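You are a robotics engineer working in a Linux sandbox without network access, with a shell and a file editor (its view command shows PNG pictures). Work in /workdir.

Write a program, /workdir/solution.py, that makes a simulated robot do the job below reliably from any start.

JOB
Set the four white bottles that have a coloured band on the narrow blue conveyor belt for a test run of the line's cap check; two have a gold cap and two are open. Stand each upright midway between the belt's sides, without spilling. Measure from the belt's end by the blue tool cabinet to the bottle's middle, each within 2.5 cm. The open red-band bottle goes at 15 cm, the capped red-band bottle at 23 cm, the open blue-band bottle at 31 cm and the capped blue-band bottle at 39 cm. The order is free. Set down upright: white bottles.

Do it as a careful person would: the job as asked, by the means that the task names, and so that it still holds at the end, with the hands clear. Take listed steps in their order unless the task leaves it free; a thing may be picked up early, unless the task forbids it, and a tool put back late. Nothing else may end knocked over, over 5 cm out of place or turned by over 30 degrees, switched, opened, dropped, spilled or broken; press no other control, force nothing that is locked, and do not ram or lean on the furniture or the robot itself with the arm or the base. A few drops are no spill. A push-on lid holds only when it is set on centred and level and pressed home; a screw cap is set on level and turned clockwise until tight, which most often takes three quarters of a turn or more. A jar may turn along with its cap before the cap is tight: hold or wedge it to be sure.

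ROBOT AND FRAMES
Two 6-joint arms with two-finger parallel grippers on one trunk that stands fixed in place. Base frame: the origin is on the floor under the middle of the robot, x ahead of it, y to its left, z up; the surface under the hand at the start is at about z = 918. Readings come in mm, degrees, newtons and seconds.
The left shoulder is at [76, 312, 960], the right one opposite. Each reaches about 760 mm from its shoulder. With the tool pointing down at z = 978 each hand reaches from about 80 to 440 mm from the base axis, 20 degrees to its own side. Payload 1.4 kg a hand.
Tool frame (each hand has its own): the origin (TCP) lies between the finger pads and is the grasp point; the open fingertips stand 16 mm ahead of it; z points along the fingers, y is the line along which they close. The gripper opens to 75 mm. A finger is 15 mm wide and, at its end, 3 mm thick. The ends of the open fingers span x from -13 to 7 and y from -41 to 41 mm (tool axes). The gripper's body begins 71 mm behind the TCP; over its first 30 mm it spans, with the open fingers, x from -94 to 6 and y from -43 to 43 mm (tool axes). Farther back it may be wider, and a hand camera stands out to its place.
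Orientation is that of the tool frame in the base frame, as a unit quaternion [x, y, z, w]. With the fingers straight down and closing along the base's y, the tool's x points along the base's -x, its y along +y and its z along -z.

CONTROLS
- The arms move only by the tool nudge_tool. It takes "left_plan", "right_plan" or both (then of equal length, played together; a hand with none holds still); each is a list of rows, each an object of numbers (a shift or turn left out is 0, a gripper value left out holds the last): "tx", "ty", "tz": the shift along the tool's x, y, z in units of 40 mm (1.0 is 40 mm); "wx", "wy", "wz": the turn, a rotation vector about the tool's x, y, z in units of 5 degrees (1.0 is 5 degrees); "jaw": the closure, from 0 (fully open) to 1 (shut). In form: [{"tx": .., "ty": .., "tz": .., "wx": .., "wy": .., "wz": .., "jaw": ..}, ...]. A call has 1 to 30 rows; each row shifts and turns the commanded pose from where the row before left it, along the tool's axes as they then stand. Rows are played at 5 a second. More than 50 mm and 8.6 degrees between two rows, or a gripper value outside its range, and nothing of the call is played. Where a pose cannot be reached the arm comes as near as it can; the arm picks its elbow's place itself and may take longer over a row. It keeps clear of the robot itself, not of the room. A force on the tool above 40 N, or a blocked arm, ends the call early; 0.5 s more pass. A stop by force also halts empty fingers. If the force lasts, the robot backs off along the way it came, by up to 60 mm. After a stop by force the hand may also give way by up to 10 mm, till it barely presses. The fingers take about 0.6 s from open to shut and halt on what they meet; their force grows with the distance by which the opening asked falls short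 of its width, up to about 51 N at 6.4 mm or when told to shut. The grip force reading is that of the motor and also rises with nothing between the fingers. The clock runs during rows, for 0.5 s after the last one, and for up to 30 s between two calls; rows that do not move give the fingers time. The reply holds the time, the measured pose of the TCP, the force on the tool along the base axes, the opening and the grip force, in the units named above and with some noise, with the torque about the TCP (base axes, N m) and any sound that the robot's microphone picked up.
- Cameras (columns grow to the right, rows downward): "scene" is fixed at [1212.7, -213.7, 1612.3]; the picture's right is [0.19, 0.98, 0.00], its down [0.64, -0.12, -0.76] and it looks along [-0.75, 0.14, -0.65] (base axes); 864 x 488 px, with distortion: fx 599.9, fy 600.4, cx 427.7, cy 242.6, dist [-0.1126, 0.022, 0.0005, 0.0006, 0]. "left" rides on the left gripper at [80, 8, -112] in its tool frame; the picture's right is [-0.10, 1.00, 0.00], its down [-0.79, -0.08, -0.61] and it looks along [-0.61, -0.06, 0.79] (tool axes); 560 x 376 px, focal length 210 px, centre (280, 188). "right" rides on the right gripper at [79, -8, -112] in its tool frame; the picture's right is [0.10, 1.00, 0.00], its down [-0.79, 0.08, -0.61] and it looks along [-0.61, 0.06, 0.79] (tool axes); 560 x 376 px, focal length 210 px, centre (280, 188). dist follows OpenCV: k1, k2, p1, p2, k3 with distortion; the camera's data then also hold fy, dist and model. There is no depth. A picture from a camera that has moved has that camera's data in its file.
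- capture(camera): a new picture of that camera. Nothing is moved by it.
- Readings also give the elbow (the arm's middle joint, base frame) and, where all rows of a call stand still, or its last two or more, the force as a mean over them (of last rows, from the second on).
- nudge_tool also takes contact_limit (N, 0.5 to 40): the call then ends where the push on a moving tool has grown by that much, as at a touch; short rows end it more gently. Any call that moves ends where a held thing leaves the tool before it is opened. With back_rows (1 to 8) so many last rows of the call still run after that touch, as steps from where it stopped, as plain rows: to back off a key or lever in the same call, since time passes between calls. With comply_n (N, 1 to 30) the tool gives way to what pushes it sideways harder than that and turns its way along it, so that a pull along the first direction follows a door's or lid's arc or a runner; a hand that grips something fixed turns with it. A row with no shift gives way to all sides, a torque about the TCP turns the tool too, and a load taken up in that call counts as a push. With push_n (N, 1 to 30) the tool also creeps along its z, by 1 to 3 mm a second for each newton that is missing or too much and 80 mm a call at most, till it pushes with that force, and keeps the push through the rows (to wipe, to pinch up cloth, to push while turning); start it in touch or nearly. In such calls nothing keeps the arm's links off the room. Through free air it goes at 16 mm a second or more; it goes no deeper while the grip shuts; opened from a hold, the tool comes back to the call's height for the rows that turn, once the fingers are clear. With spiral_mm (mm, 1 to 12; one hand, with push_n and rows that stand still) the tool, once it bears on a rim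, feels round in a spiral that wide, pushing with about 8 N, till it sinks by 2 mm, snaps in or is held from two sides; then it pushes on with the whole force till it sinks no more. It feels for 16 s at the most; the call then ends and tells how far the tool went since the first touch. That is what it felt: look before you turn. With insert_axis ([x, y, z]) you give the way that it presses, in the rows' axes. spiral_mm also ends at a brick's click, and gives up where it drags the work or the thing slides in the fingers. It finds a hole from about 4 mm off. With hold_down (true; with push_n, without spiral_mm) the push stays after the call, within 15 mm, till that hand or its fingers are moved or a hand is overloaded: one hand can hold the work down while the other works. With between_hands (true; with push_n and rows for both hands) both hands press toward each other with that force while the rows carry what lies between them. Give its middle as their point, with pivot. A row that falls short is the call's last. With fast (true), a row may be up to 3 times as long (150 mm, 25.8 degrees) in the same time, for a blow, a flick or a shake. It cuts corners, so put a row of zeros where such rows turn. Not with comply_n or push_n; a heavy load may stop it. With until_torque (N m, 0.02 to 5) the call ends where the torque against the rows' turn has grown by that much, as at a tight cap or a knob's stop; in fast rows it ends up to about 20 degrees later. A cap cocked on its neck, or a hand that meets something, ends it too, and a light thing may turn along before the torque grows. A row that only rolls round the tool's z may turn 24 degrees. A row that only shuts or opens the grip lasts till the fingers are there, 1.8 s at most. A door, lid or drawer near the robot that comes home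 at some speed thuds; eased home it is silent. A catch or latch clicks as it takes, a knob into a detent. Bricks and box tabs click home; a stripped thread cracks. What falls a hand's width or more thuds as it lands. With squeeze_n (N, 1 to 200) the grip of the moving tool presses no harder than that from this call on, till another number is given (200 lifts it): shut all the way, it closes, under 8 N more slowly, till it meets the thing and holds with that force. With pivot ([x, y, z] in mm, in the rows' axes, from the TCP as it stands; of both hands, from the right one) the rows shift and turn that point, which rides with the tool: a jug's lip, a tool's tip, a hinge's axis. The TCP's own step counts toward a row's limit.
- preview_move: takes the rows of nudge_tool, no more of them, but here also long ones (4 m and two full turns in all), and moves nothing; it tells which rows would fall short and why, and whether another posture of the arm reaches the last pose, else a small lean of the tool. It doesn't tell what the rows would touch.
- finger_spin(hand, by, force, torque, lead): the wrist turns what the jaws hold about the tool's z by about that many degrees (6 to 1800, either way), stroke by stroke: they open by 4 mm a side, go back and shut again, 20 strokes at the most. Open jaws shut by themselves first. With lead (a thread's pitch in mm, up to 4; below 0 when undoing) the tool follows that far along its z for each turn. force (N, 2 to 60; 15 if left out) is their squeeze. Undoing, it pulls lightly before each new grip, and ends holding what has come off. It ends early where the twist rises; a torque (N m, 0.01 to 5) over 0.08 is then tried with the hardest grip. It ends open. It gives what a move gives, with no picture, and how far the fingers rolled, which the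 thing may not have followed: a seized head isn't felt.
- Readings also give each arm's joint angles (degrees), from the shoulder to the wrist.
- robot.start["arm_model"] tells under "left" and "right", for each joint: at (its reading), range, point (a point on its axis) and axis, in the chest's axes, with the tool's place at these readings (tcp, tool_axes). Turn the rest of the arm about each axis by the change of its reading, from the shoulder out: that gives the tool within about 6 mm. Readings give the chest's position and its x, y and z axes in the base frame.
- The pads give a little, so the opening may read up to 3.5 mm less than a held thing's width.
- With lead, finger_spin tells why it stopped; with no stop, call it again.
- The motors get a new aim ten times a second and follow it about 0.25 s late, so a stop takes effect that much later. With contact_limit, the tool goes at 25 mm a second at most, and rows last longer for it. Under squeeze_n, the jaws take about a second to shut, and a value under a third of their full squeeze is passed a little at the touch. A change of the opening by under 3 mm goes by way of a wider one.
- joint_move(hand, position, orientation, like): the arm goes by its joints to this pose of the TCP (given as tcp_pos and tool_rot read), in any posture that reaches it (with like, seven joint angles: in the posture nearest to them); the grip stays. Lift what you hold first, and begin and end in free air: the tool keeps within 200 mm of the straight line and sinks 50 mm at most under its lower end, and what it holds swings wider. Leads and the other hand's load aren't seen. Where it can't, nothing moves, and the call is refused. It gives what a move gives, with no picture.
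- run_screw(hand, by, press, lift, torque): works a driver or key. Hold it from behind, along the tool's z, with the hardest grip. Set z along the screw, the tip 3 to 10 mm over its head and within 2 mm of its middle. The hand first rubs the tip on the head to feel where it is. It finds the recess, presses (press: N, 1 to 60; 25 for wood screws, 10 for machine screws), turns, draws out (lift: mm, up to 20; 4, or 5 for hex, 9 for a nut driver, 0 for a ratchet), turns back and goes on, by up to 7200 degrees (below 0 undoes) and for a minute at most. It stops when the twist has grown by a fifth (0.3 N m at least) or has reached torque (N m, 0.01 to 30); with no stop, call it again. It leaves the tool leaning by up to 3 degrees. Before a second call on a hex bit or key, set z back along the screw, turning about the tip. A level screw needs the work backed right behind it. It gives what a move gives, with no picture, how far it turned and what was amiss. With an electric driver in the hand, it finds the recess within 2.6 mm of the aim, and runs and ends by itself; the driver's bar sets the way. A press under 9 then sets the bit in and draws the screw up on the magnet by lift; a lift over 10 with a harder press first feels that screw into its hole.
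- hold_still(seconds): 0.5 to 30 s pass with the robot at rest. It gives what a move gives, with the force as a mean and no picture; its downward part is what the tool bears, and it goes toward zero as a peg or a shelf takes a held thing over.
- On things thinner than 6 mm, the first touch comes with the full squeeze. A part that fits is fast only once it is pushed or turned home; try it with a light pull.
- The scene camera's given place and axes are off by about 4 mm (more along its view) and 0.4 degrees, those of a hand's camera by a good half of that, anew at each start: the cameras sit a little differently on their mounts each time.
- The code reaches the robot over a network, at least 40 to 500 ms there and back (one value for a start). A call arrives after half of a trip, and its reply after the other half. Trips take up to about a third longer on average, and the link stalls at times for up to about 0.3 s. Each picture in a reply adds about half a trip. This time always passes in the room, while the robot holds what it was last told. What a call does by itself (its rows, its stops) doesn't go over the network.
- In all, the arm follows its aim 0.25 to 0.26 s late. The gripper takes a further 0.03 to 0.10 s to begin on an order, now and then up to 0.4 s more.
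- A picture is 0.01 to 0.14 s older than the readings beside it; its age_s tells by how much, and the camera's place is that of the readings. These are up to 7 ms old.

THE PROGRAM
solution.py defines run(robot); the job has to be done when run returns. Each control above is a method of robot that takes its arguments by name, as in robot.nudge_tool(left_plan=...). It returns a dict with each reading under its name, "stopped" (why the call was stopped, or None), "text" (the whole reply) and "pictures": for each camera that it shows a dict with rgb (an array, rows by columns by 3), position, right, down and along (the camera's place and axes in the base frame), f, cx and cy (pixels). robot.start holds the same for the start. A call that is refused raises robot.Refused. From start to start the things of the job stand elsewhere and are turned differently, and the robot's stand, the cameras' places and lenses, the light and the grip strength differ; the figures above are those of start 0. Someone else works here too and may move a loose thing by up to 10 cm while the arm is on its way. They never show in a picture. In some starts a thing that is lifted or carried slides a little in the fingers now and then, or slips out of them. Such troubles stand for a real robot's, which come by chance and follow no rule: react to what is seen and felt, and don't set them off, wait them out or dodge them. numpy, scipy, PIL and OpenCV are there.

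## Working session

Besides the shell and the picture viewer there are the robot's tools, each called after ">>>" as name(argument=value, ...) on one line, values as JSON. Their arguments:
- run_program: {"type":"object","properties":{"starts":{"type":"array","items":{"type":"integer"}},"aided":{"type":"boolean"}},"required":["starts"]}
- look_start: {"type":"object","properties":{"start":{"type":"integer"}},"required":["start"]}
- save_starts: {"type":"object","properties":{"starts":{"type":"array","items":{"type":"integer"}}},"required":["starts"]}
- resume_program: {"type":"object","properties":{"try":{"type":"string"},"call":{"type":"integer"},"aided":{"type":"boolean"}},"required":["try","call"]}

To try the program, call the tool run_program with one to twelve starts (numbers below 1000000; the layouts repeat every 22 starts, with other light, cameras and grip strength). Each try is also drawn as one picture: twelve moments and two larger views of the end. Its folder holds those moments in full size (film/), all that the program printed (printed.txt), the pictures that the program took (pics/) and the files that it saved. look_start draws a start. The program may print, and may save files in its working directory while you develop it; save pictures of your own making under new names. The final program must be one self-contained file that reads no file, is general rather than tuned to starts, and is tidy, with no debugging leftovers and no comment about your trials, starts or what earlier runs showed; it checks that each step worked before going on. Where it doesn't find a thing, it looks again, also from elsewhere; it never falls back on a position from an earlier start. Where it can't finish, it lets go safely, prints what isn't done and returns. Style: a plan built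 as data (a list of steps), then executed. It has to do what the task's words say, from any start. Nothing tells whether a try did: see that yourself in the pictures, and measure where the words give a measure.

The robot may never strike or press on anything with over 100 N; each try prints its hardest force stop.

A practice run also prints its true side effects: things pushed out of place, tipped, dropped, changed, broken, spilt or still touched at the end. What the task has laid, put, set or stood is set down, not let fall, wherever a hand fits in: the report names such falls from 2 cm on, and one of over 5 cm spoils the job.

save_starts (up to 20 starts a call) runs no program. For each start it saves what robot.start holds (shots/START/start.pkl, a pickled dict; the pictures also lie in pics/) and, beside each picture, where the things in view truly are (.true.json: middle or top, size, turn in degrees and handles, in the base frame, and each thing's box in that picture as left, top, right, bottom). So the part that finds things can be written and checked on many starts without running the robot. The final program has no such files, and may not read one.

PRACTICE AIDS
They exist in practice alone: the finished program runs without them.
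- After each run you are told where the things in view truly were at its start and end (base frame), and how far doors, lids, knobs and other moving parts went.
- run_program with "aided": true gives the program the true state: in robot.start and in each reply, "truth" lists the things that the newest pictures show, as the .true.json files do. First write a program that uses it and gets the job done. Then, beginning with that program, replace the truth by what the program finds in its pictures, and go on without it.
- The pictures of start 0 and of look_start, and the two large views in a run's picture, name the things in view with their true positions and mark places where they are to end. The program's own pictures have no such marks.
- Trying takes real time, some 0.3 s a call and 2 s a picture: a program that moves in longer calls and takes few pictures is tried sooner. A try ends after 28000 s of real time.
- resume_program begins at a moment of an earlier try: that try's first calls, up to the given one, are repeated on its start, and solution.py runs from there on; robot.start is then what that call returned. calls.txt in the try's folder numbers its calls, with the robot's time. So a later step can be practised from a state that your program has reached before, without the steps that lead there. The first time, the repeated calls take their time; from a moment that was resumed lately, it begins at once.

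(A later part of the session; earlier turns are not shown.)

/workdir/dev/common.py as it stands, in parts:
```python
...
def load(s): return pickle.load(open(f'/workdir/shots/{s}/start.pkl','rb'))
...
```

```bash
cd /workdir && for s in 3 4 19; do echo "--- $s"; grep -v "standing\|fit_belt\|  end" runs/007_start$s/trace.txt | head -34 | cut -c1-200; done
```

```text
--- 3
== find_belt
== free_hand
drive #3 t2.2 at [ 534.4  507.8 1036.7] [-0.7 89.9] lag [ -0.2   0.4 -47.3] [0.9 0.1 0.1] gap 75.1
== find_bottles
drive #5 t6.3 at [ 518.2  515.9 1057.6] [ 4.1 65.9] lag [  1.7  -0.  -46.4] [ 1.1  0.5 -0.4] gap 75.1
drive #6 t8.4 at [ 448.4  488.2 1076. ] [ 4.5 62.1] lag [  0.7  -0.5 -48.2] [ 1.1  0.3 -0.5] gap 75.1
drive #7 t10.4 at [ 380.2  461.8 1098.1] [ 5.1 58.8] lag [ -1.5   0.2 -48.8] [ 0.6 -0.  -0.5] gap 75.1
drive #8 t12.8 at [ 279.8  430.2 1135.5] [ 5.7 55.6] lag [ -2.8   0.6 -53.3] [ 0.6  0.6 -0.6] gap 75.1
view #9 twist [1.5 2.2 0.7] herr 0.0
drive #11 t16.3 at [ 230.3  428.7 1134.9] [18.6 56.8] lag [ -0.8   1.5 -55. ] [ 1.1  1.2 -0.4] gap 75.1
drive #12 t18.0 at [ 195.3  425.4 1140.3] [28.3 55.1] lag [  0.7   0.7 -54.6] [1.2 1.3 0.2] gap 75.1
view #13 twist [1.8 2.5 0.8] herr 4.0
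== measure_belt
drive #15 t21.6 at [ 184.2  309.3 1127. ] [22.5 51.8] lag [ -1.    3.7 -54.3] [ 0.7  1.  -0.8] gap 75.1
drive #16 t23.6 at [ 177.4  227.4 1121.8] [17.4 49.6] lag [ -3.3   4.1 -52.5] [ 0.6  0.6 -1.2] gap 75.1
view #17 twist [1.3 2.6 0.6] herr 7.6
drive #18 t25.6 at [ 199.2  222.7 1118.7] [14.7 50. ] lag [ -4.3  -0.8 -55.1] [ 0.5  0.9 -1.2] gap 75.1
!! SETBACK the arm doesn't follow its command
== find_belt
== free_hand
== find_bottles
drive #20 t28.9 at [ 223.2  282.2 1128.6] [12.  50.7] lag [ -4.9  -3.3 -51.6] [ 0.3  0.  -1.1] gap 75.1
drive #21 t30.9 at [ 249.3  346.9 1132.5] [ 9.  52.8] lag [ -4.   -3.  -50.6] [ 0.6 -0.2 -1.1] gap 75.1
drive #22 t33.1 at [ 282.6  430.4 1141.2] [ 5.  54.7] lag [ -2.5  -2.  -49.4] [ 1.1 -0.5 -0.5] gap 75.1
view #23 twist [1.4 2.3 0.7] herr 7.6
drive #25 t36.5 at [ 229.6  431.1 1136.2] [19.4 55.8] lag [ -2.1   1.5 -53.3] [ 0.9  0.6 -0.6] gap 75.1
drive #26 t38.1 at [ 194.8  425.  1139.2] [28.4 55.2] lag [ -1.1   0.7 -54. ] [ 1.1  0.8 -0.1] gap 75.1
view #27 twist [1.8 2.5 0.6] herr 8.6
== measure_belt
drive #29 t41.3 at [ 190.6  375.7 1133.6] [26.1 54.2] lag [ -1.4   1.1 -54.1] [ 0.8  0.9 -0.7] gap 75.1
drive #30 t43.3 at [ 185.   302.9 1126.4] [21.6 52.2] lag [ -1.7   3.1 -54.5] [ 0.5  1.1 -1. ] gap 75.1
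drive #31 t45.3 at [ 178.6  226.7 1121.1] [17.4 49.7] lag [ -2.7   3.3 -53.4] [ 0.3  0.8 -1.3] gap 75.1
view #32 twist [1.2 2.6 0.6] herr 9.6
drive #33 t47.3 at [ 200.3  220.3 1118. ] [14.4 50. ] lag [ -3.5  -1.1 -56.2] [ 0.4  1.  -1.3] gap 75.1
--- 4
== find_belt
== free_hand
drive #3 t1.9 at [ 213.7  379.8 1032.7] [-0.5 90.2] lag [  0.1   1.4 -51.3] [ 0.3  0.3 -0. ] gap 74.9
== find_bottles
drive #5 t5.8 at [ 225.2  412.3 1098.4] [-4.  68.9] lag [ -0.7   0.2 -50. ] [ 0.6  0.1 -0.4] gap 74.9
drive #6 t7.8 at [ 234.3  437.3 1138.3] [-6.9 55.1] lag [ -0.5   1.7 -51.7] [ 0.6  0.3 -0.2] gap 74.9
view #7 twist [-0.5  0.1  2.1] herr 0.0
== measure_belt
drive #9 t11.0 at [ 207.9  374.7 1131.2] [-2.8 54. ] lag [ -0.3   4.3 -52.5] [-0.   0.5 -0.1] gap 74.9
drive #10 t12.9 at [ 182.   307.  1127.4] [ 1.9 52.2] lag [  0.5   4.4 -51.9] [0.2 0.6 0.1] gap 74.9
drive #11 t15.1 at [ 147.7  220.5 1122.4] [ 8.7 49.4] lag [  2.4   5.  -49.5] [0.5 0.  0.4] gap 74.9
view #12 twist [-0.3  0.4  2.1] herr 1.2
drive #13 t17.0 at [ 164.9  220.2 1118.5] [ 6.2 50.3] lag [ -2.3  -0.5 -52.8] [ 0.3  0.6 -0.2] gap 74.9
drive #14 t19.0 at [ 236.6  236.9 1121.1] [-3.5 49.6] lag [ -1.2  -0.4 -51.7] [ 0.3  0.2 -0.2] gap 74.9
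view #15 twist [-0.6  0.4  2. ] herr 1.2
== approach rc (50.0, 3.0) [332.8 278.6 968.  -24.2  40. ] [690.1 277.2 970.   -2.1  40. ] [224.   0. 920.]
drive #16 t27.6 at [ 207.8  343.9 1086.9] [-15.4  49.2] lag [ -0.3  -2.6 -48.6] [-0.3 -0.4 -0.3] gap 74.9
drive #17 t29.6 at [ 193.2  418.1 1059.1] [-24.6  49.6] lag [ -1.2  -2.7 -48.6] [-0.2 -0.8  0.1] gap 74.9
view #19 twist [-0.2  0.1  1.9] herr 1.2
drive #20 t32.9 at [ 199.6  409.  1029.4] [-24.7  44.7] lag [ -1.    0.7 -49.8] [0.1 0.2 0. ] gap 74.9
drive #21 t34.5 at [ 203.8  396.8 1013.8] [-24.   39.7] lag [ -0.9   0.2 -49. ] [-0.1 -0.1  0. ] gap 74.9
== grasp
view #22 twist [-0.3  0.1  1.7] herr 3.3
drive #23 t38.0 at [223.1 360.8 972.4] [-24.5  39.8] lag [  0.5   1.2 -47.6] [ 0.3 -0.3  0. ] gap 74.9
view #24 twist [-0.3  0.3  1.9] herr 4.8
drive #25 t40.0 at [222.7 356.4 969.1] [-24.3  39.6] lag [  0.5  -0.1 -46.5] [ 0.4 -0.6  0. ] gap 74.9
view #26 twist [-0.3  0.2  1.9] herr 5.2
shut gap 33.5
== lift
drive #28 t46.2 at [222.6 360.8 993.2] [-24.   41.2] lag [  0.3   4.3 -57.5] [ 0.5  1.  -0.7] gap 33.5 foot [221.2 366.1 942.1]
!! SETBACK the arm doesn't follow its command
== find_belt
== free_hand
drive #29 t47.7 at [222.5 362.2 988.2] [-23.8  39.7] lag [  0.3   4.2 -53.5] [ 0.4  1.1 -0.9] gap 33.5 foot [221.2 366.1 937. ]
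--- 19
== find_belt
== free_hand
drive #3 t2.8 at [ 611.   492.9 1034.2] [-0.3 89.7] lag [ -0.1  -0.1 -49.8] [-0.2 -0.   0. ] gap 74.9
== find_bottles
drive #5 t6.7 at [ 541.9  475.5 1064.8] [ 6.7 79.5] lag [  1.5  -0.5 -50.9] [ 0.3  0.2 -0.1] gap 74.9
drive #6 t8.8 at [ 468.8  460.7 1098. ] [13.6 69.2] lag [  0.8   1.3 -50.6] [-0.1  0.5  0.1] gap 74.9
drive #7 t11.4 at [ 374.9  495.3 1138.4] [23.3 55.5] lag [  0.1   2.  -52.2] [-0.3  1.1  0. ] gap 74.9
view #8 twist [-0.7 -2.9  1.1] herr 0.0
== measure_belt
drive #10 t15.2 at [ 342.8  438.6 1138. ] [24.  51.5] lag [  1.2   2.7 -50.9] [-0.3  0.7  0.2] gap 74.9
drive #11 t17.2 at [ 309.9  380.6 1130.1] [24.9 51. ] lag [  2.7   2.8 -50.4] [0.4 0.6 0.4] gap 74.9
drive #12 t19.6 at [ 263.9  304.2 1121.7] [27.2 49.7] lag [  2.6   3.  -48.7] [0.4 0.3 0.3] gap 74.9
view #13 twist [-0.5 -2.7  1.1] herr -5.5
drive #14 t22.3 at [ 305.5  301.3 1119.2] [21.3 50. ] lag [ -0.9  -0.8 -51. ] [0.2 0.3 0. ] gap 74.9
drive #15 t23.9 at [ 338.8  300.9 1121.6] [16.6 49.9] lag [ -1.1  -1.7 -49.4] [0.2 0.2 0.2] gap 74.9
view #16 twist [-0.9 -2.7  1. ] herr -7.7
== approach ro (85.0, -5.0) [ 482.2   13.2 1003.    36.6   10. ] [ 729.7   -4.5 1005.    23.8   10. ] [157.   0. 920.]
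drive #17 t32.7 at [ 245.3  307.4 1084.5] [29.1 43. ] lag [ -0.7   0.2 -49.5] [-0.1  0.4 -0.1] gap 74.9
drive #18 t34.7 at [ 183.4  307.8 1065.9] [36.1 37.3] lag [  1.3  -0.4 -42.6] [ 0.2 -0.3  0.3] gap 74.9
view #20 twist [-0.5 -2.5  1.1] herr -9.3
drive #21 t39.8 at [ 171.  293. 1033.] [36.3 22. ] lag [ -0.8  -1.2 -50.1] [0.2 0.7 0.2] gap 74.9
drive #22 t42.3 at [ 166.1  285.9 1030.3] [36.6  9. ] lag [ -0.9   0.4 -42.9] [ 0.2 -0.3  0. ] gap 74.9
== grasp
view #23 twist [-0.8 -2.4  0.9] herr -10.2
drive #24 t44.9 at [ 166.   281.9 1015.8] [36.7 10.5] lag [  0.6   2.6 -50.1] [ 0.1  0.2 -0.1] gap 74.9
drive #25 t47.1 at [ 139.8  246.5 1006.9] [36.6 10.3] lag [  0.8   3.4 -49.2] [ 0.1  0.5 -0.2] gap 74.9
view #26 twist [-0.8 -2.4  0.9] herr -10.3
drive #27 t49.4 at [ 138.8  242.9 1003.2] [36.5 10. ] lag [  1.1   2.5 -49. ] [ 0.2  0.5 -0.4] gap 74.9
view #28 twist [-0.7 -2.3  0.9] herr -9.7
shut gap 21.8
== lift
drive #30 t57.0 at [ 139.   242.8 1019.4] [36.3 12.1] lag [  1.3   2.4 -67.9] [ 0.3  2.5 -0.5] gap 21.8 foot [137.6 241.9 934. ]
!! SETBACK the arm doesn't follow its command
== find_belt
```

```bash
cd /workdir && python - <<'EOF'
import pickle
L=pickle.load(open('runs/007_start4/log.pkl','rb'))
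base=set(L[4][3].keys())
for n,name,k,rep in L[2:5]:
    print(n,name,{a:b for a,b in rep.items() if a.startswith('left') or a not in base or a=='stopped'})
import glob,collections
c=collections.Counter()
for f in glob.glob('runs/00[67]*/log.pkl'):
    for n,name,k,rep in pickle.load(open(f,'rb')):
        for a in rep: c[a]+=1
print({k:v for k,v in c.items() if v<1000})
d=pickle.load(open('shots/4/start.pkl','rb'));print(d['arm_model']['left']['range'],d['left_joint angles'])
EOF
```

```text
3 nudge_tool {'stopped': None, 'left_tcp_pos': [304.6, 297.7, 1032.7], 'left_tool_rot': [0.004, 1.0, -0.003, -0.002], 'left_ft_force': [-1.9, -0.4, -1.5], 'left_wrist_torque': [0.01, -0.03, 0.01], 'left_finger_gap': 74.9, 'left_grasp_force': 0.0, 'left_joint angles': [0.3, 4.8, 0.0, 87.6, 87.8, 89.6, -0.2], 'left_elbow': [100.4, 303.8, 1225.8], 'left hand out of reach, approached as far as the arm can': 'row 2 (row 2: joint 4 at its end (1 is at the shoulder); short by 11.0 mm and 0.0 degrees)', "left joints allow a turn about the tool's z of": [120.0, -120.0]}
4 nudge_tool {'stopped': None, 'left_tcp_pos': [304.7, 297.7, 1032.7], 'left_tool_rot': [0.004, 1.0, -0.003, -0.002], 'left_ft_force': [-2.7, -0.6, -2.2], 'left_mean force': [-1.95, -0.31, -2.3], 'left_wrist_torque': [0.0, -0.02, 0.01], 'left_finger_gap': 74.9, 'left_grasp_force': 0.1, 'left_joint angles': [0.3, 4.8, 0.0, 87.5, 87.8, 89.6, -0.2], 'left_elbow': [100.4, 303.8, 1225.8], "left joints allow a turn about the tool's z of": [120.0, -120.0]}
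5 nudge_tool {'stopped': None, 'left_tcp_pos': [272.1, 286.2, 1098.4], 'left_tool_rot': [0.034, 0.982, -0.01, 0.183], 'left_ft_force': [1.0, 0.4, 2.0], 'left_mean force': [1.46, 0.69, 1.42], 'left_wrist_torque': [0.01, 0.02, 0.03], 'left_finger_gap': 74.9, 'left_grasp_force': 0.0, 'left_joint angles': [3.3, -15.9, 0.0, 90.1, 84.8, 89.4, -0.5], 'left_elbow': [8.6, 302.4, 1215.3], "left joints allow a turn about the tool's z of": [130.0, -130.0]}
{'taken': 570, 'right hand out of reach, approached as far as the arm can': 2, 'left hand out of reach, approached as far as the arm can': 1, "left joints allow a turn about the tool's z of": 292}
[[-148.0, 173.0], [-88.0, 118.0], [0.0, 0.0], [2.0, 175.0], [-88.0, 88.0], [2.0, 178.0], [-118.0, 118.0]] [0.3, 4.8, 0.0, 87.6, 87.5, 89.6, -0.2]
```

```bash
cd /workdir; ls; ls dev dev/src runs; wc -l dev/src/*; cat dev/build.sh
```

```text
dev
pics
runs
shots
solution.py
start0
dev:
build.sh
common.py
eval_det.py
kin0.py
manh.py
overlay.py
p1.py
p2.py
probe_lib.py
replay.py
sheet.py
sheet_a.png
sheet_b.png
sheet_c.png
sheet_d.png
showlog.py
showlog2.py
src
t2.py
t3.py
t4.py
t5.py
tab.py
test_plan.py
test_scene.py
v.png

dev/src:
a_head.py
b_vision.py
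c_plan.py
d_hand.py
e_job.py
z_debug.py

runs:
002_start1
004_start0
005_start12
006_start0
007_start1
007_start19
007_start2
007_start3
007_start4
007_start6
   78 dev/src/a_head.py
  309 dev/src/b_vision.py
  282 dev/src/c_plan.py
  105 dev/src/d_hand.py
  383 dev/src/e_job.py
   66 dev/src/z_debug.py
 1223 total
#!/bin/bash
cd /workdir/dev/src
cat a_head.py b_vision.py c_plan.py d_hand.py e_job.py > /workdir/solution.py
[ "$1" = dbg ] && cat z_debug.py >> /workdir/solution.py
python -c "import ast;ast.parse(open('/workdir/solution.py').read())" && wc -l /workdir/solution.py
```

```bash
cd /workdir; cat dev/src/a_head.py dev/src/b_vision.py
```

```text
"""Stand the four banded bottles on the conveyor belt for a test run of the cap check.

The belt and the bottles are found in the scene picture and in the hand's pictures. A plan, a
list of steps, is made from what was seen and then executed. Every step checks its own result;
when a check fails, the robot looks again and makes a new plan for what is left.

Lengths are in mm and angles in degrees. The belt's frame has its origin under the axis of the
end roller: u runs along the belt, away from the cabinet, v across it, towards the robot.
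"""
import functools
import itertools
from collections import namedtuple

import cv2
import numpy as np
from scipy import ndimage
from scipy.spatial.transform import Rotation

# ---------------------------------------------------------------- the job and its things

Kind = namedtuple("Kind", "colour capped")
GOALS = {Kind("red", False): 150.0, Kind("red", True): 230.0,
         Kind("blue", False): 310.0, Kind("blue", True): 390.0}

UP = np.array([0.0, 0.0, 1.0])
TABLE_Z, BELT_Z = 918.0, 920.0
BELT_HALF_WIDTH, ROLLER_RADIUS = 28.0, 20.0

BODY_RADIUS, NECK_RADIUS, CAP_RADIUS = 17.5, 11.3, 14.0
LABEL, BAND = (7.0, 67.6), (24.2, 38.2)     # lower and upper edge, above the bottle's foot
SHOULDER_HEIGHT, BOTTLE_HEIGHT = 76.0, 96.0


def name_of(kind):
    return f"{'capped' if kind.capped else 'open'} {kind.colour}-band bottle"


def unit(vectors):
    return vectors / np.maximum(np.linalg.norm(vectors, axis=-1, keepdims=True), 1e-9)


def level_direction(yaw):
    yaw = np.radians(yaw)
    return np.stack([np.cos(yaw), np.sin(yaw), np.zeros_like(yaw)], -1)


def bearing(vectors):
    return np.degrees(np.arctan2(vectors[..., 1], vectors[..., 0]))


def turn(rotation_vector):
    return Rotation.from_rotvec(rotation_vector, degrees=True).as_matrix()


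def turn_of(matrix):
    return Rotation.from_matrix(matrix).as_rotvec(degrees=True)


def grid(*axes):
    return np.stack(np.meshgrid(*axes, indexing="ij"), -1).reshape(-1, len(axes)).astype(float)


class Belt:
    """The belt's frame; heights stay those of the base frame."""

    def __init__(self, end, yaw):
        self.end, self.yaw = np.array([end[0], end[1], 0.0]), yaw
        self.axes = np.array([level_direction(yaw), level_direction(yaw - 90.0), UP])

    def to_base(self, points):
        return self.end + np.asarray(points, float) @ self.axes

    def from_base(self, points):
        return (np.asarray(points, float) - self.end) @ self.axes.T

    def shifted(self, along=0.0, across=0.0):
        return Belt(self.to_base([along, across, 0.0]), self.yaw)


# ---------------------------------------------------------------- pictures

class View:
    """A picture with its camera, and colour measures that don't depend on the light."""

    def __init__(self, picture):
        self.rgb = np.asarray(picture["rgb"], np.uint8)
        self.position = np.array(picture["position"], float)
        self.axes = np.array([picture["right"], picture["down"], picture["along"]], float)
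        self.focal = np.array([picture["f"], picture.get("fy", picture["f"])], float)
        self.centre = np.array([picture["cx"], picture["cy"]], float) - 0.5
        self.distortion = picture.get("dist")
        rgb = self.rgb.astype(np.float32)
        plain = rgb[(rgb.min(-1) > 40) & (rgb.max(-1) < 245)]
        if len(plain) > 1000:                                   # most of the room is grey
            rgb /= np.median(plain / plain.mean(-1, keepdims=True), axis=0)
        r, g, b = np.moveaxis(rgb, -1, 0)
        self.white, self.bright = rgb.min(-1), rgb.max(-1)
        self.tint = {"red": (r - np.maximum(g, b)) / (self.bright + 20),
                     "blue": (b - r) / (self.bright + 20)}
        self.belt = np.maximum(np.minimum(b - r, 2.2 * (g - r)), 0)
        self.belt_mask = ((self.belt > 0.25 * self.bright + 8) & (self.bright > 70)
                          & (g - r > 0.5 * (b - r))).astype(np.float32)

    def project(self, points):
        """Pixels of base-frame points; NaN for those that the lens cannot show."""
        local = (points - self.position) @ self.axes.T
        xy = local[..., :2] / np.where(local[..., 2:] > 5, local[..., 2:], np.nan)
        if self.distortion is not None:
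            k1, k2, p1, p2, k3 = self.distortion
            x, y = xy[..., 0], xy[..., 1]
            r2 = x * x + y * y
            gain = np.where(r2 < 2, 1 + r2 * (k1 + r2 * (k2 + r2 * k3)), np.nan)
            xy = np.stack([x * gain + 2 * p1 * x * y + p2 * (r2 + 2 * x * x),
                           y * gain + p1 * (r2 + 2 * y * y) + 2 * p2 * x * y], -1)
        return xy * self.focal + self.centre

    @staticmethod
    def sample(channel, pixels):
        """Values of a channel at these pixels; NaN outside the picture."""
        pixels = np.nan_to_num(pixels, nan=-9.0)
        return ndimage.map_coordinates(channel, [pixels[..., 1], pixels[..., 0]], order=1, cval=np.nan)

    def rotate(self, rotation, pivot):
        self.axes = self.axes @ rotation.T
        self.position = pivot + rotation @ (self.position - pivot)


def mean_seen(values, default=0.0):
    """Mean over the last axis of what lies inside the picture."""
    count = np.isfinite(values).sum(-1)
    return np.where(count > 0, np.nansum(values, -1) / np.maximum(count, 1), default)


def room_rotation(view, belt_yaw, hidden, spread):
    """The small turn that lines up the picture's straight edges with the room's three axes.

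    It is looked for within some three times `spread` degrees. Edges inside the outline of
    the points `hidden`, the hand's own, are left out.
    """
    grey = cv2.cvtColor(view.rgb, cv2.COLOR_RGB2GRAY)
    found = cv2.createLineSegmentDetector().detect(grey)[0]
    if found is None:
        return np.eye(3)
    ends = found.reshape(-1, 2, 2).astype(float)
    outline = view.project(hidden)
    outline = cv2.convexHull(outline[np.isfinite(outline).all(1)].astype(np.float32))
    length = np.linalg.norm(ends[:, 0] - ends[:, 1], axis=1)
    keep = (length > 14) & np.array([cv2.pointPolygonTest(outline, tuple(middle), True) < -4
                                     for middle in ends.mean(1)])
    ends, length = ends[keep], length[keep]
    rays = np.concatenate([(ends - view.centre) / view.focal, np.ones((len(ends), 2, 1))], -1) @ view.axes
    normals = unit(np.cross(rays[:, 0], rays[:, 1]))
    room = Belt(np.zeros(3), belt_yaw).axes
    steps = np.arange(-3 * spread, 3 * spread + 0.1, 1.0)
    guesses = grid(steps, steps, steps)
    misfit = np.abs(room @ turn(guesses) @ normals.T).min(1)
    support = np.exp(-(misfit / 0.015) ** 2) @ length - 25 * (guesses ** 2).sum(1) / spread ** 2
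    rotation = turn(guesses[support.argmax()])
    for scale in (0.02, 0.015, 0.01, 0.01, 0.008, 0.008):
        turned = normals @ rotation.T
        axis = room[np.abs(turned @ room.T).argmin(1)]
        residual = (turned * axis).sum(1)
        slope = np.radians(np.cross(turned, axis))
        weight = np.minimum(length, 100) ** 2 / (1 + (residual / scale) ** 2) ** 2 / 0.3 ** 2
        normal_matrix = slope.T @ (slope * weight[:, None]) + np.eye(3) / spread ** 2
        gradient = slope.T @ (weight * residual) + turn_of(rotation) / spread ** 2
        rotation = turn(-np.linalg.solve(normal_matrix, gradient)) @ rotation
    return rotation


def find_edges(view, channel, points, tangents, falling, reach, signed=True):
    """Where `channel` drops most steeply across an expected edge, towards `falling`.

    Gives the edge's normals in the picture, the offsets along them and the contrast found.
    """
    pixels = view.project(points)
    normals = unit(view.project(points + tangents) - pixels)[:, ::-1] * [1, -1]
    normals *= np.sign(((view.project(points + falling) - pixels) * normals).sum(1))[:, None]
    offsets = np.arange(-reach - 2.0, reach + 2.1, 0.5)
    profiles = view.sample(channel, pixels[:, None] + offsets[:, None] * normals[:, None])
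    drop = np.nan_to_num(profiles[:, :-4] - profiles[:, 4:])
    drop = np.where(np.reshape(signed, (-1, 1)), drop, np.abs(drop))
    offsets = offsets[2:-2]
    best = (drop * np.exp(-0.5 * (offsets / (1.5 * reach)) ** 2))[:, 2:-2].argmax(1) + 2
    before, peak, after = (drop[np.arange(len(drop)), best + k] for k in (-2, 0, 2))
    shift = np.clip(0.5 * (after - before) / np.maximum(2 * peak - before - after, 1e-6), -1, 1)
    return np.nan_to_num(normals), offsets[best] + shift, np.maximum(peak, 0)


def robust_step(slopes, offsets, weights, state, spread, scale):
    """Least-squares change of `state` that outliers don't pull on; `spread` is its prior."""
    step, prior = np.zeros(len(state)), 1 / np.square(spread)
    for width in (3 * scale, 2 * scale, scale, scale):
        trust = weights / (1 + ((offsets - slopes @ step) / width) ** 2) ** 2
        normal_matrix = slopes.T @ (slopes * trust[:, None]) + np.diag(prior)
        step = np.linalg.solve(normal_matrix, slopes.T @ (trust * offsets) - prior * state)
    return step, offsets - slopes @ step, np.sqrt(np.diag(np.linalg.inv(normal_matrix)))


def pixel_slopes(view, points, normals, motions):
    """How far each edge point moves along its normal for each of these small motions."""
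    pixels = view.project(points)
    return np.nan_to_num(np.stack([((view.project(points + 0.1 * motion) - pixels) * normals).sum(1) / 0.1
                                   for motion in motions], 1))


# ---------------------------------------------------------------- bottles in a picture

Sighting = namedtuple("Sighting", "colour gold foot axis quality height_doubt")
LEAST_TINT = {"red": 0.03, "blue": 0.22}                        # light in the shade is bluish


def on_bottle(view, feet, axes, spots):
    """Points (height, radius, angle from the side that faces the camera) on bottles."""
    feet, axes = np.broadcast_arrays(np.atleast_2d(feet), np.atleast_2d(axes))
    side = unit(np.cross(axes, view.position - feet))
    front = np.cross(side, axes)
    height, radius, angle = spots[:, 0], spots[:, 1], np.radians(spots[:, 2])
    local = np.stack([radius * np.cos(angle), radius * np.sin(angle), height], 1)
    return feet[:, None] + local @ np.stack([front, side, axes], 1)


def band_scores(view, colour, feet, axes):
    """How much the picture looks like a bottle with a band of this colour at each of these poses."""
    def pixels(heights, radius, angles):
        return view.project(on_bottle(view, feet, axes, grid(heights, [radius], angles)))

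    def tint(where):
        return mean_seen(view.sample(view.tint[colour], where))

    def darker_than_paper(where):
        return np.clip((1 - mean_seen(view.sample(view.white, where), 255) / (paper + 1)) / 0.35, 0, 1)

    band = pixels([BAND[0] + 2.5, BAND[1] - 2.5], BODY_RADIUS, [-52, -24, 0, 24, 52])
    upper = pixels([BAND[1] + 4, LABEL[1] - 5], BODY_RADIUS, [-45, 0, 45])
    lower = pixels([BAND[0] - 5], BODY_RADIUS, [-45, 0, 45])
    beside = pixels([np.mean(BAND)], BODY_RADIUS + 5, [-90, 90])
    glass = pixels([LABEL[1] + 5], BODY_RADIUS - 1.5, [-35, 0, 35])
    paper = mean_seen(view.sample(view.white, upper))
    contrast = tint(band) - 0.5 * tint(upper) - 0.35 * tint(lower) - 0.15 * tint(beside)
    return contrast * darker_than_paper(band) * darker_than_paper(glass) * np.isfinite(band).all((1, 2))


def gold_share(view, foot, axis):
    """From 0 for a dark open neck to 1 for a bright cap."""
    def median(channel, spots):
        values = view.sample(channel, view.project(on_bottle(view, foot, axis, spots)))
        return np.median(values[np.isfinite(values)]) if np.isfinite(values).any() else np.nan

    top = median(view.white, grid([85, 88, 91], [NECK_RADIUS], [-40, -20, 0, 20, 40]))
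    paper = median(view.white, grid([44, 54, 63], [BODY_RADIUS], [-40, -20, 0, 20, 40]))
    return float(np.nan_to_num(np.clip((top / (paper + 1) - 0.28) / 0.2, 0, 1), nan=0.5))


def bottle_edges(view, foot, axis, capped):
    """The edges of label and band and the bottle's outline, as find_edges takes them."""
    distance = np.linalg.norm(np.cross(axis, view.position - foot))
    rings = grid(LABEL + BAND, [BODY_RADIUS], np.linspace(-62, 62, 15))
    darker_above = np.isin(rings[:, 0], (LABEL[1], BAND[0]))
    top_radius = CAP_RADIUS if capped else NECK_RADIUS
    outline = np.vstack([grid([11, 16, 21, 27, 30, 33, 36, 43, 49, 55, 61], [BODY_RADIUS], [-1, 1]),
                         grid([84, 87, 90], [top_radius], [-1, 1])])
    outline[:, 2] *= np.degrees(np.arccos(np.minimum(outline[:, 1] / distance, 1)))
    dark_inside = ((outline[:, 0] > BAND[0]) & (outline[:, 0] < BAND[1])) | (outline[:, 1] == NECK_RADIUS)
    spots = np.vstack([rings, outline])
    tangent = np.vstack([np.tile([0, 0, 3.0], (len(rings), 1)), np.tile([1.0, 0, 0], (len(outline), 1))])
    falling = np.vstack([np.outer(np.where(darker_above, 1, -1), [1.0, 0, 0]),
                         np.tile([0, -1.0, 0], (len(outline), 1))])
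    points, along, across = (on_bottle(view, foot, axis, spots + d)[0] for d in (0, tangent, falling))
    return points, along - points, across - points, np.r_[np.ones(len(rings), bool), dark_inside], len(rings)


def fit_bottle(view, colour, foot, axis, level, height_spread, tilt_spread):
    """Refine a bottle's pose on its edges. Its foot is expected at `level`, give or take the spread."""
    first_middle, first_axis = np.r_[foot[:2], level] + 40 * axis, axis
    sideways = unit(np.cross(axis, view.position - foot))
    tilt_axes = np.array([sideways, np.cross(sideways, axis)])
    spread = np.array([30, 30, height_spread, tilt_spread, tilt_spread, 0.3])
    state = np.array([0, 0, foot[2] - level, 0, 0, 0])          # shift, tilt, glare of the white
    pixels_per_mm = view.focal[0] / np.linalg.norm(first_middle - view.position)
    for reach_mm in (4.0, 3.0, 2.0, 1.5, 1.5):
        capped = gold_share(view, foot, axis) > 0.5
        points, tangents, falling, signed, on_rings = bottle_edges(view, foot, axis, capped)
        reach = max(1.5, round(2 * reach_mm * pixels_per_mm) / 2)
        normals, offsets, contrast = find_edges(view, view.white, points, tangents, falling, reach, signed)
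        strength = np.clip(contrast / (0.6 * np.percentile(contrast, 75) + 5), 0, 1) ** 2
        arms = points - (first_middle + state[:3])
        motions = list(np.eye(3)) + [np.radians(np.cross(about, arms)) for about in tilt_axes]
        slopes = np.column_stack([pixel_slopes(view, points, normals, motions), signed])
        step, residuals, doubt = robust_step(slopes, offsets - state[5] * signed, strength / 0.5 ** 2,
                                             state, spread, reach / 3)
        state += step
        axis = turn(state[3:5] @ tilt_axes) @ first_axis
        foot = first_middle + state[:3] - 40 * axis
    agreeing = (np.abs(residuals) < 0.6 + 0.2 * pixels_per_mm) & (strength > 0.2)
    return Sighting(colour, gold_share(view, foot, axis), foot, axis, agreeing[:on_rings].mean(), doubt[2])


def find_bottles(view, feet, axes=UP, height_spread=0.1, tilt_spread=0.01):
    """The banded bottles that the picture shows at any of these poses, the clearest first."""
    lifts = np.array([0.0, -height_spread, height_spread] if height_spread > 1 else [0.0])
    levels = np.tile(feet[:, 2], len(lifts))
    axes = np.tile(np.broadcast_to(axes, feet.shape), (len(lifts), 1))
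    feet = np.vstack([feet + lift * UP for lift in lifts])
    middles = on_bottle(view, feet, axes, np.array([[np.mean(BAND), BODY_RADIUS, 0]]))[:, 0]
    sightings = []
    for colour, tint in view.tint.items():
        nearby = np.flatnonzero(view.sample(cv2.dilate(tint, np.ones((7, 7))), view.project(middles))
                                > LEAST_TINT[colour])
        if not len(nearby):
            continue
        scores = band_scores(view, colour, feet[nearby], axes[nearby])
        rays = unit(middles[nearby] - view.position)
        for _ in range(5):
            best = scores.argmax()
            if scores[best] < 0.13:
                break
            index = nearby[best]
            sighting = fit_bottle(view, colour, feet[index], axes[index], levels[index], height_spread, tilt_spread)
            if sighting.quality > 0.4:
                sightings.append(sighting)
            off_ray = np.linalg.norm(np.cross(middles[index] - view.position, rays), axis=1)
            scores[off_ray < 15] = 0
    distinct = []
    for sighting in sorted(sightings, key=lambda s: -s.quality):
        if all(np.linalg.norm(sighting.foot - other.foot) > 25 for other in distinct):
            distinct.append(sighting)
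    return distinct


# ---------------------------------------------------------------- the belt in a picture

BeltFit = namedtuple("BeltFit", "belt height both_sides")
BELT_GLARE = 0.75               # pixels by which the bright belt spreads over its dark sides


def find_belt_line(view):
    """The strip of belt colour as wide as the belt, as a frame whose end is not yet known."""
    floor = grid(np.arange(100, 1200, 4), np.arange(-1100, 1100, 4), [BELT_Z])
    blue = floor[view.sample(view.belt_mask, view.project(floor)) > 0.5]
    strip = np.r_[np.full(7, -1.0), np.ones(14), np.full(7, -1.0)]
    best_count, best = 700, None                                # 700 cells are 20 cm of belt
    for yaw in np.arange(-175.0, -5.0, 0.5):
        counts, borders = np.histogram(blue @ level_direction(yaw + 90), np.arange(200, 1200, 4))
        response = np.convolve(counts, strip, "same")
        if response.max() > best_count:
            best_count = response.max()
            best = Belt(borders[response.argmax()] * level_direction(yaw + 90), yaw)
    return best


def fit_belt(view, belt, along, height=BELT_Z, height_spread=0.1, yaw_spread=0.01):
    """Fit the belt's two sides at the places `along`; None if too little of them is seen."""
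    spots = grid(along, [-BELT_HALF_WIDTH, BELT_HALF_WIDTH], [height])
    state, middle = np.zeros(4), np.mean(along)                 # across, up, yaw, glare
    spread = np.array([20.0, height_spread, yaw_spread, 0.03 if height_spread > 1 else 0.3])
    motions = [belt.axes[1], UP, np.radians(middle - spots[:, :1]) * belt.axes[1]]
    outward = np.sign(spots[:, 1:2]) * belt.axes[1]
    for reach in (16.0, 6.0, 3.0, 2.5):
        points = belt.to_base(spots) + sum(amount * motion for amount, motion in zip(state, motions))
        normals, offsets, contrast = find_edges(view, view.belt, points, belt.axes[0], outward, reach)
        strength = np.clip(contrast / (0.6 * np.percentile(contrast, 90) + 10), 0, 1) ** 2
        slopes = np.column_stack([pixel_slopes(view, points, normals, motions), np.ones(len(points))])
        step, residuals, _ = robust_step(slopes, offsets - BELT_GLARE - state[3], strength / 0.5 ** 2,
                                         state, spread, reach / 4)
        state += step
    support = ((np.abs(residuals) < 1.0) & (strength > 0.25)).reshape(-1, 2).sum(0)
    if support.sum() < 14:
        return None
    end = belt.to_base([0.0, state[0] + np.radians(state[2]) * middle, 0.0])
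    return BeltFit(Belt(end, belt.yaw + state[2]), height + state[1], support.min() >= 6)


def find_belt_end(view, belt):
    """How far along this frame the end roller lies, and whether the picture really shows that end."""
    along = np.arange(-1200.0, 1200.0, 1.0)
    lanes = view.project(belt.to_base(grid(along, np.linspace(-20, 20, 9), [BELT_Z]))).reshape(len(along), -1, 2)
    blue = np.nan_to_num(view.sample(view.belt_mask, lanes)) > 0.5
    covered = ndimage.binary_opening(blue.sum(1) >= 3, np.ones(8))
    if not covered.any():
        return 0.0, False
    pieces = ndimage.label(ndimage.binary_closing(covered, np.ones(160)) | covered)[0]
    first = np.flatnonzero(pieces == np.bincount(pieces[covered]).argmax())[0]
    camera = belt.from_base(view.position)
    slope = min(np.arctan2(camera[2] - BELT_Z, camera[0] - along[first]), 1.3)  # the ray grazes the roller
    shown = np.isfinite(view.sample(view.belt, lanes[max(first - 12, 0)])).all()
    return along[first] + ROLLER_RADIUS * np.tan(slope / 2), shown
```

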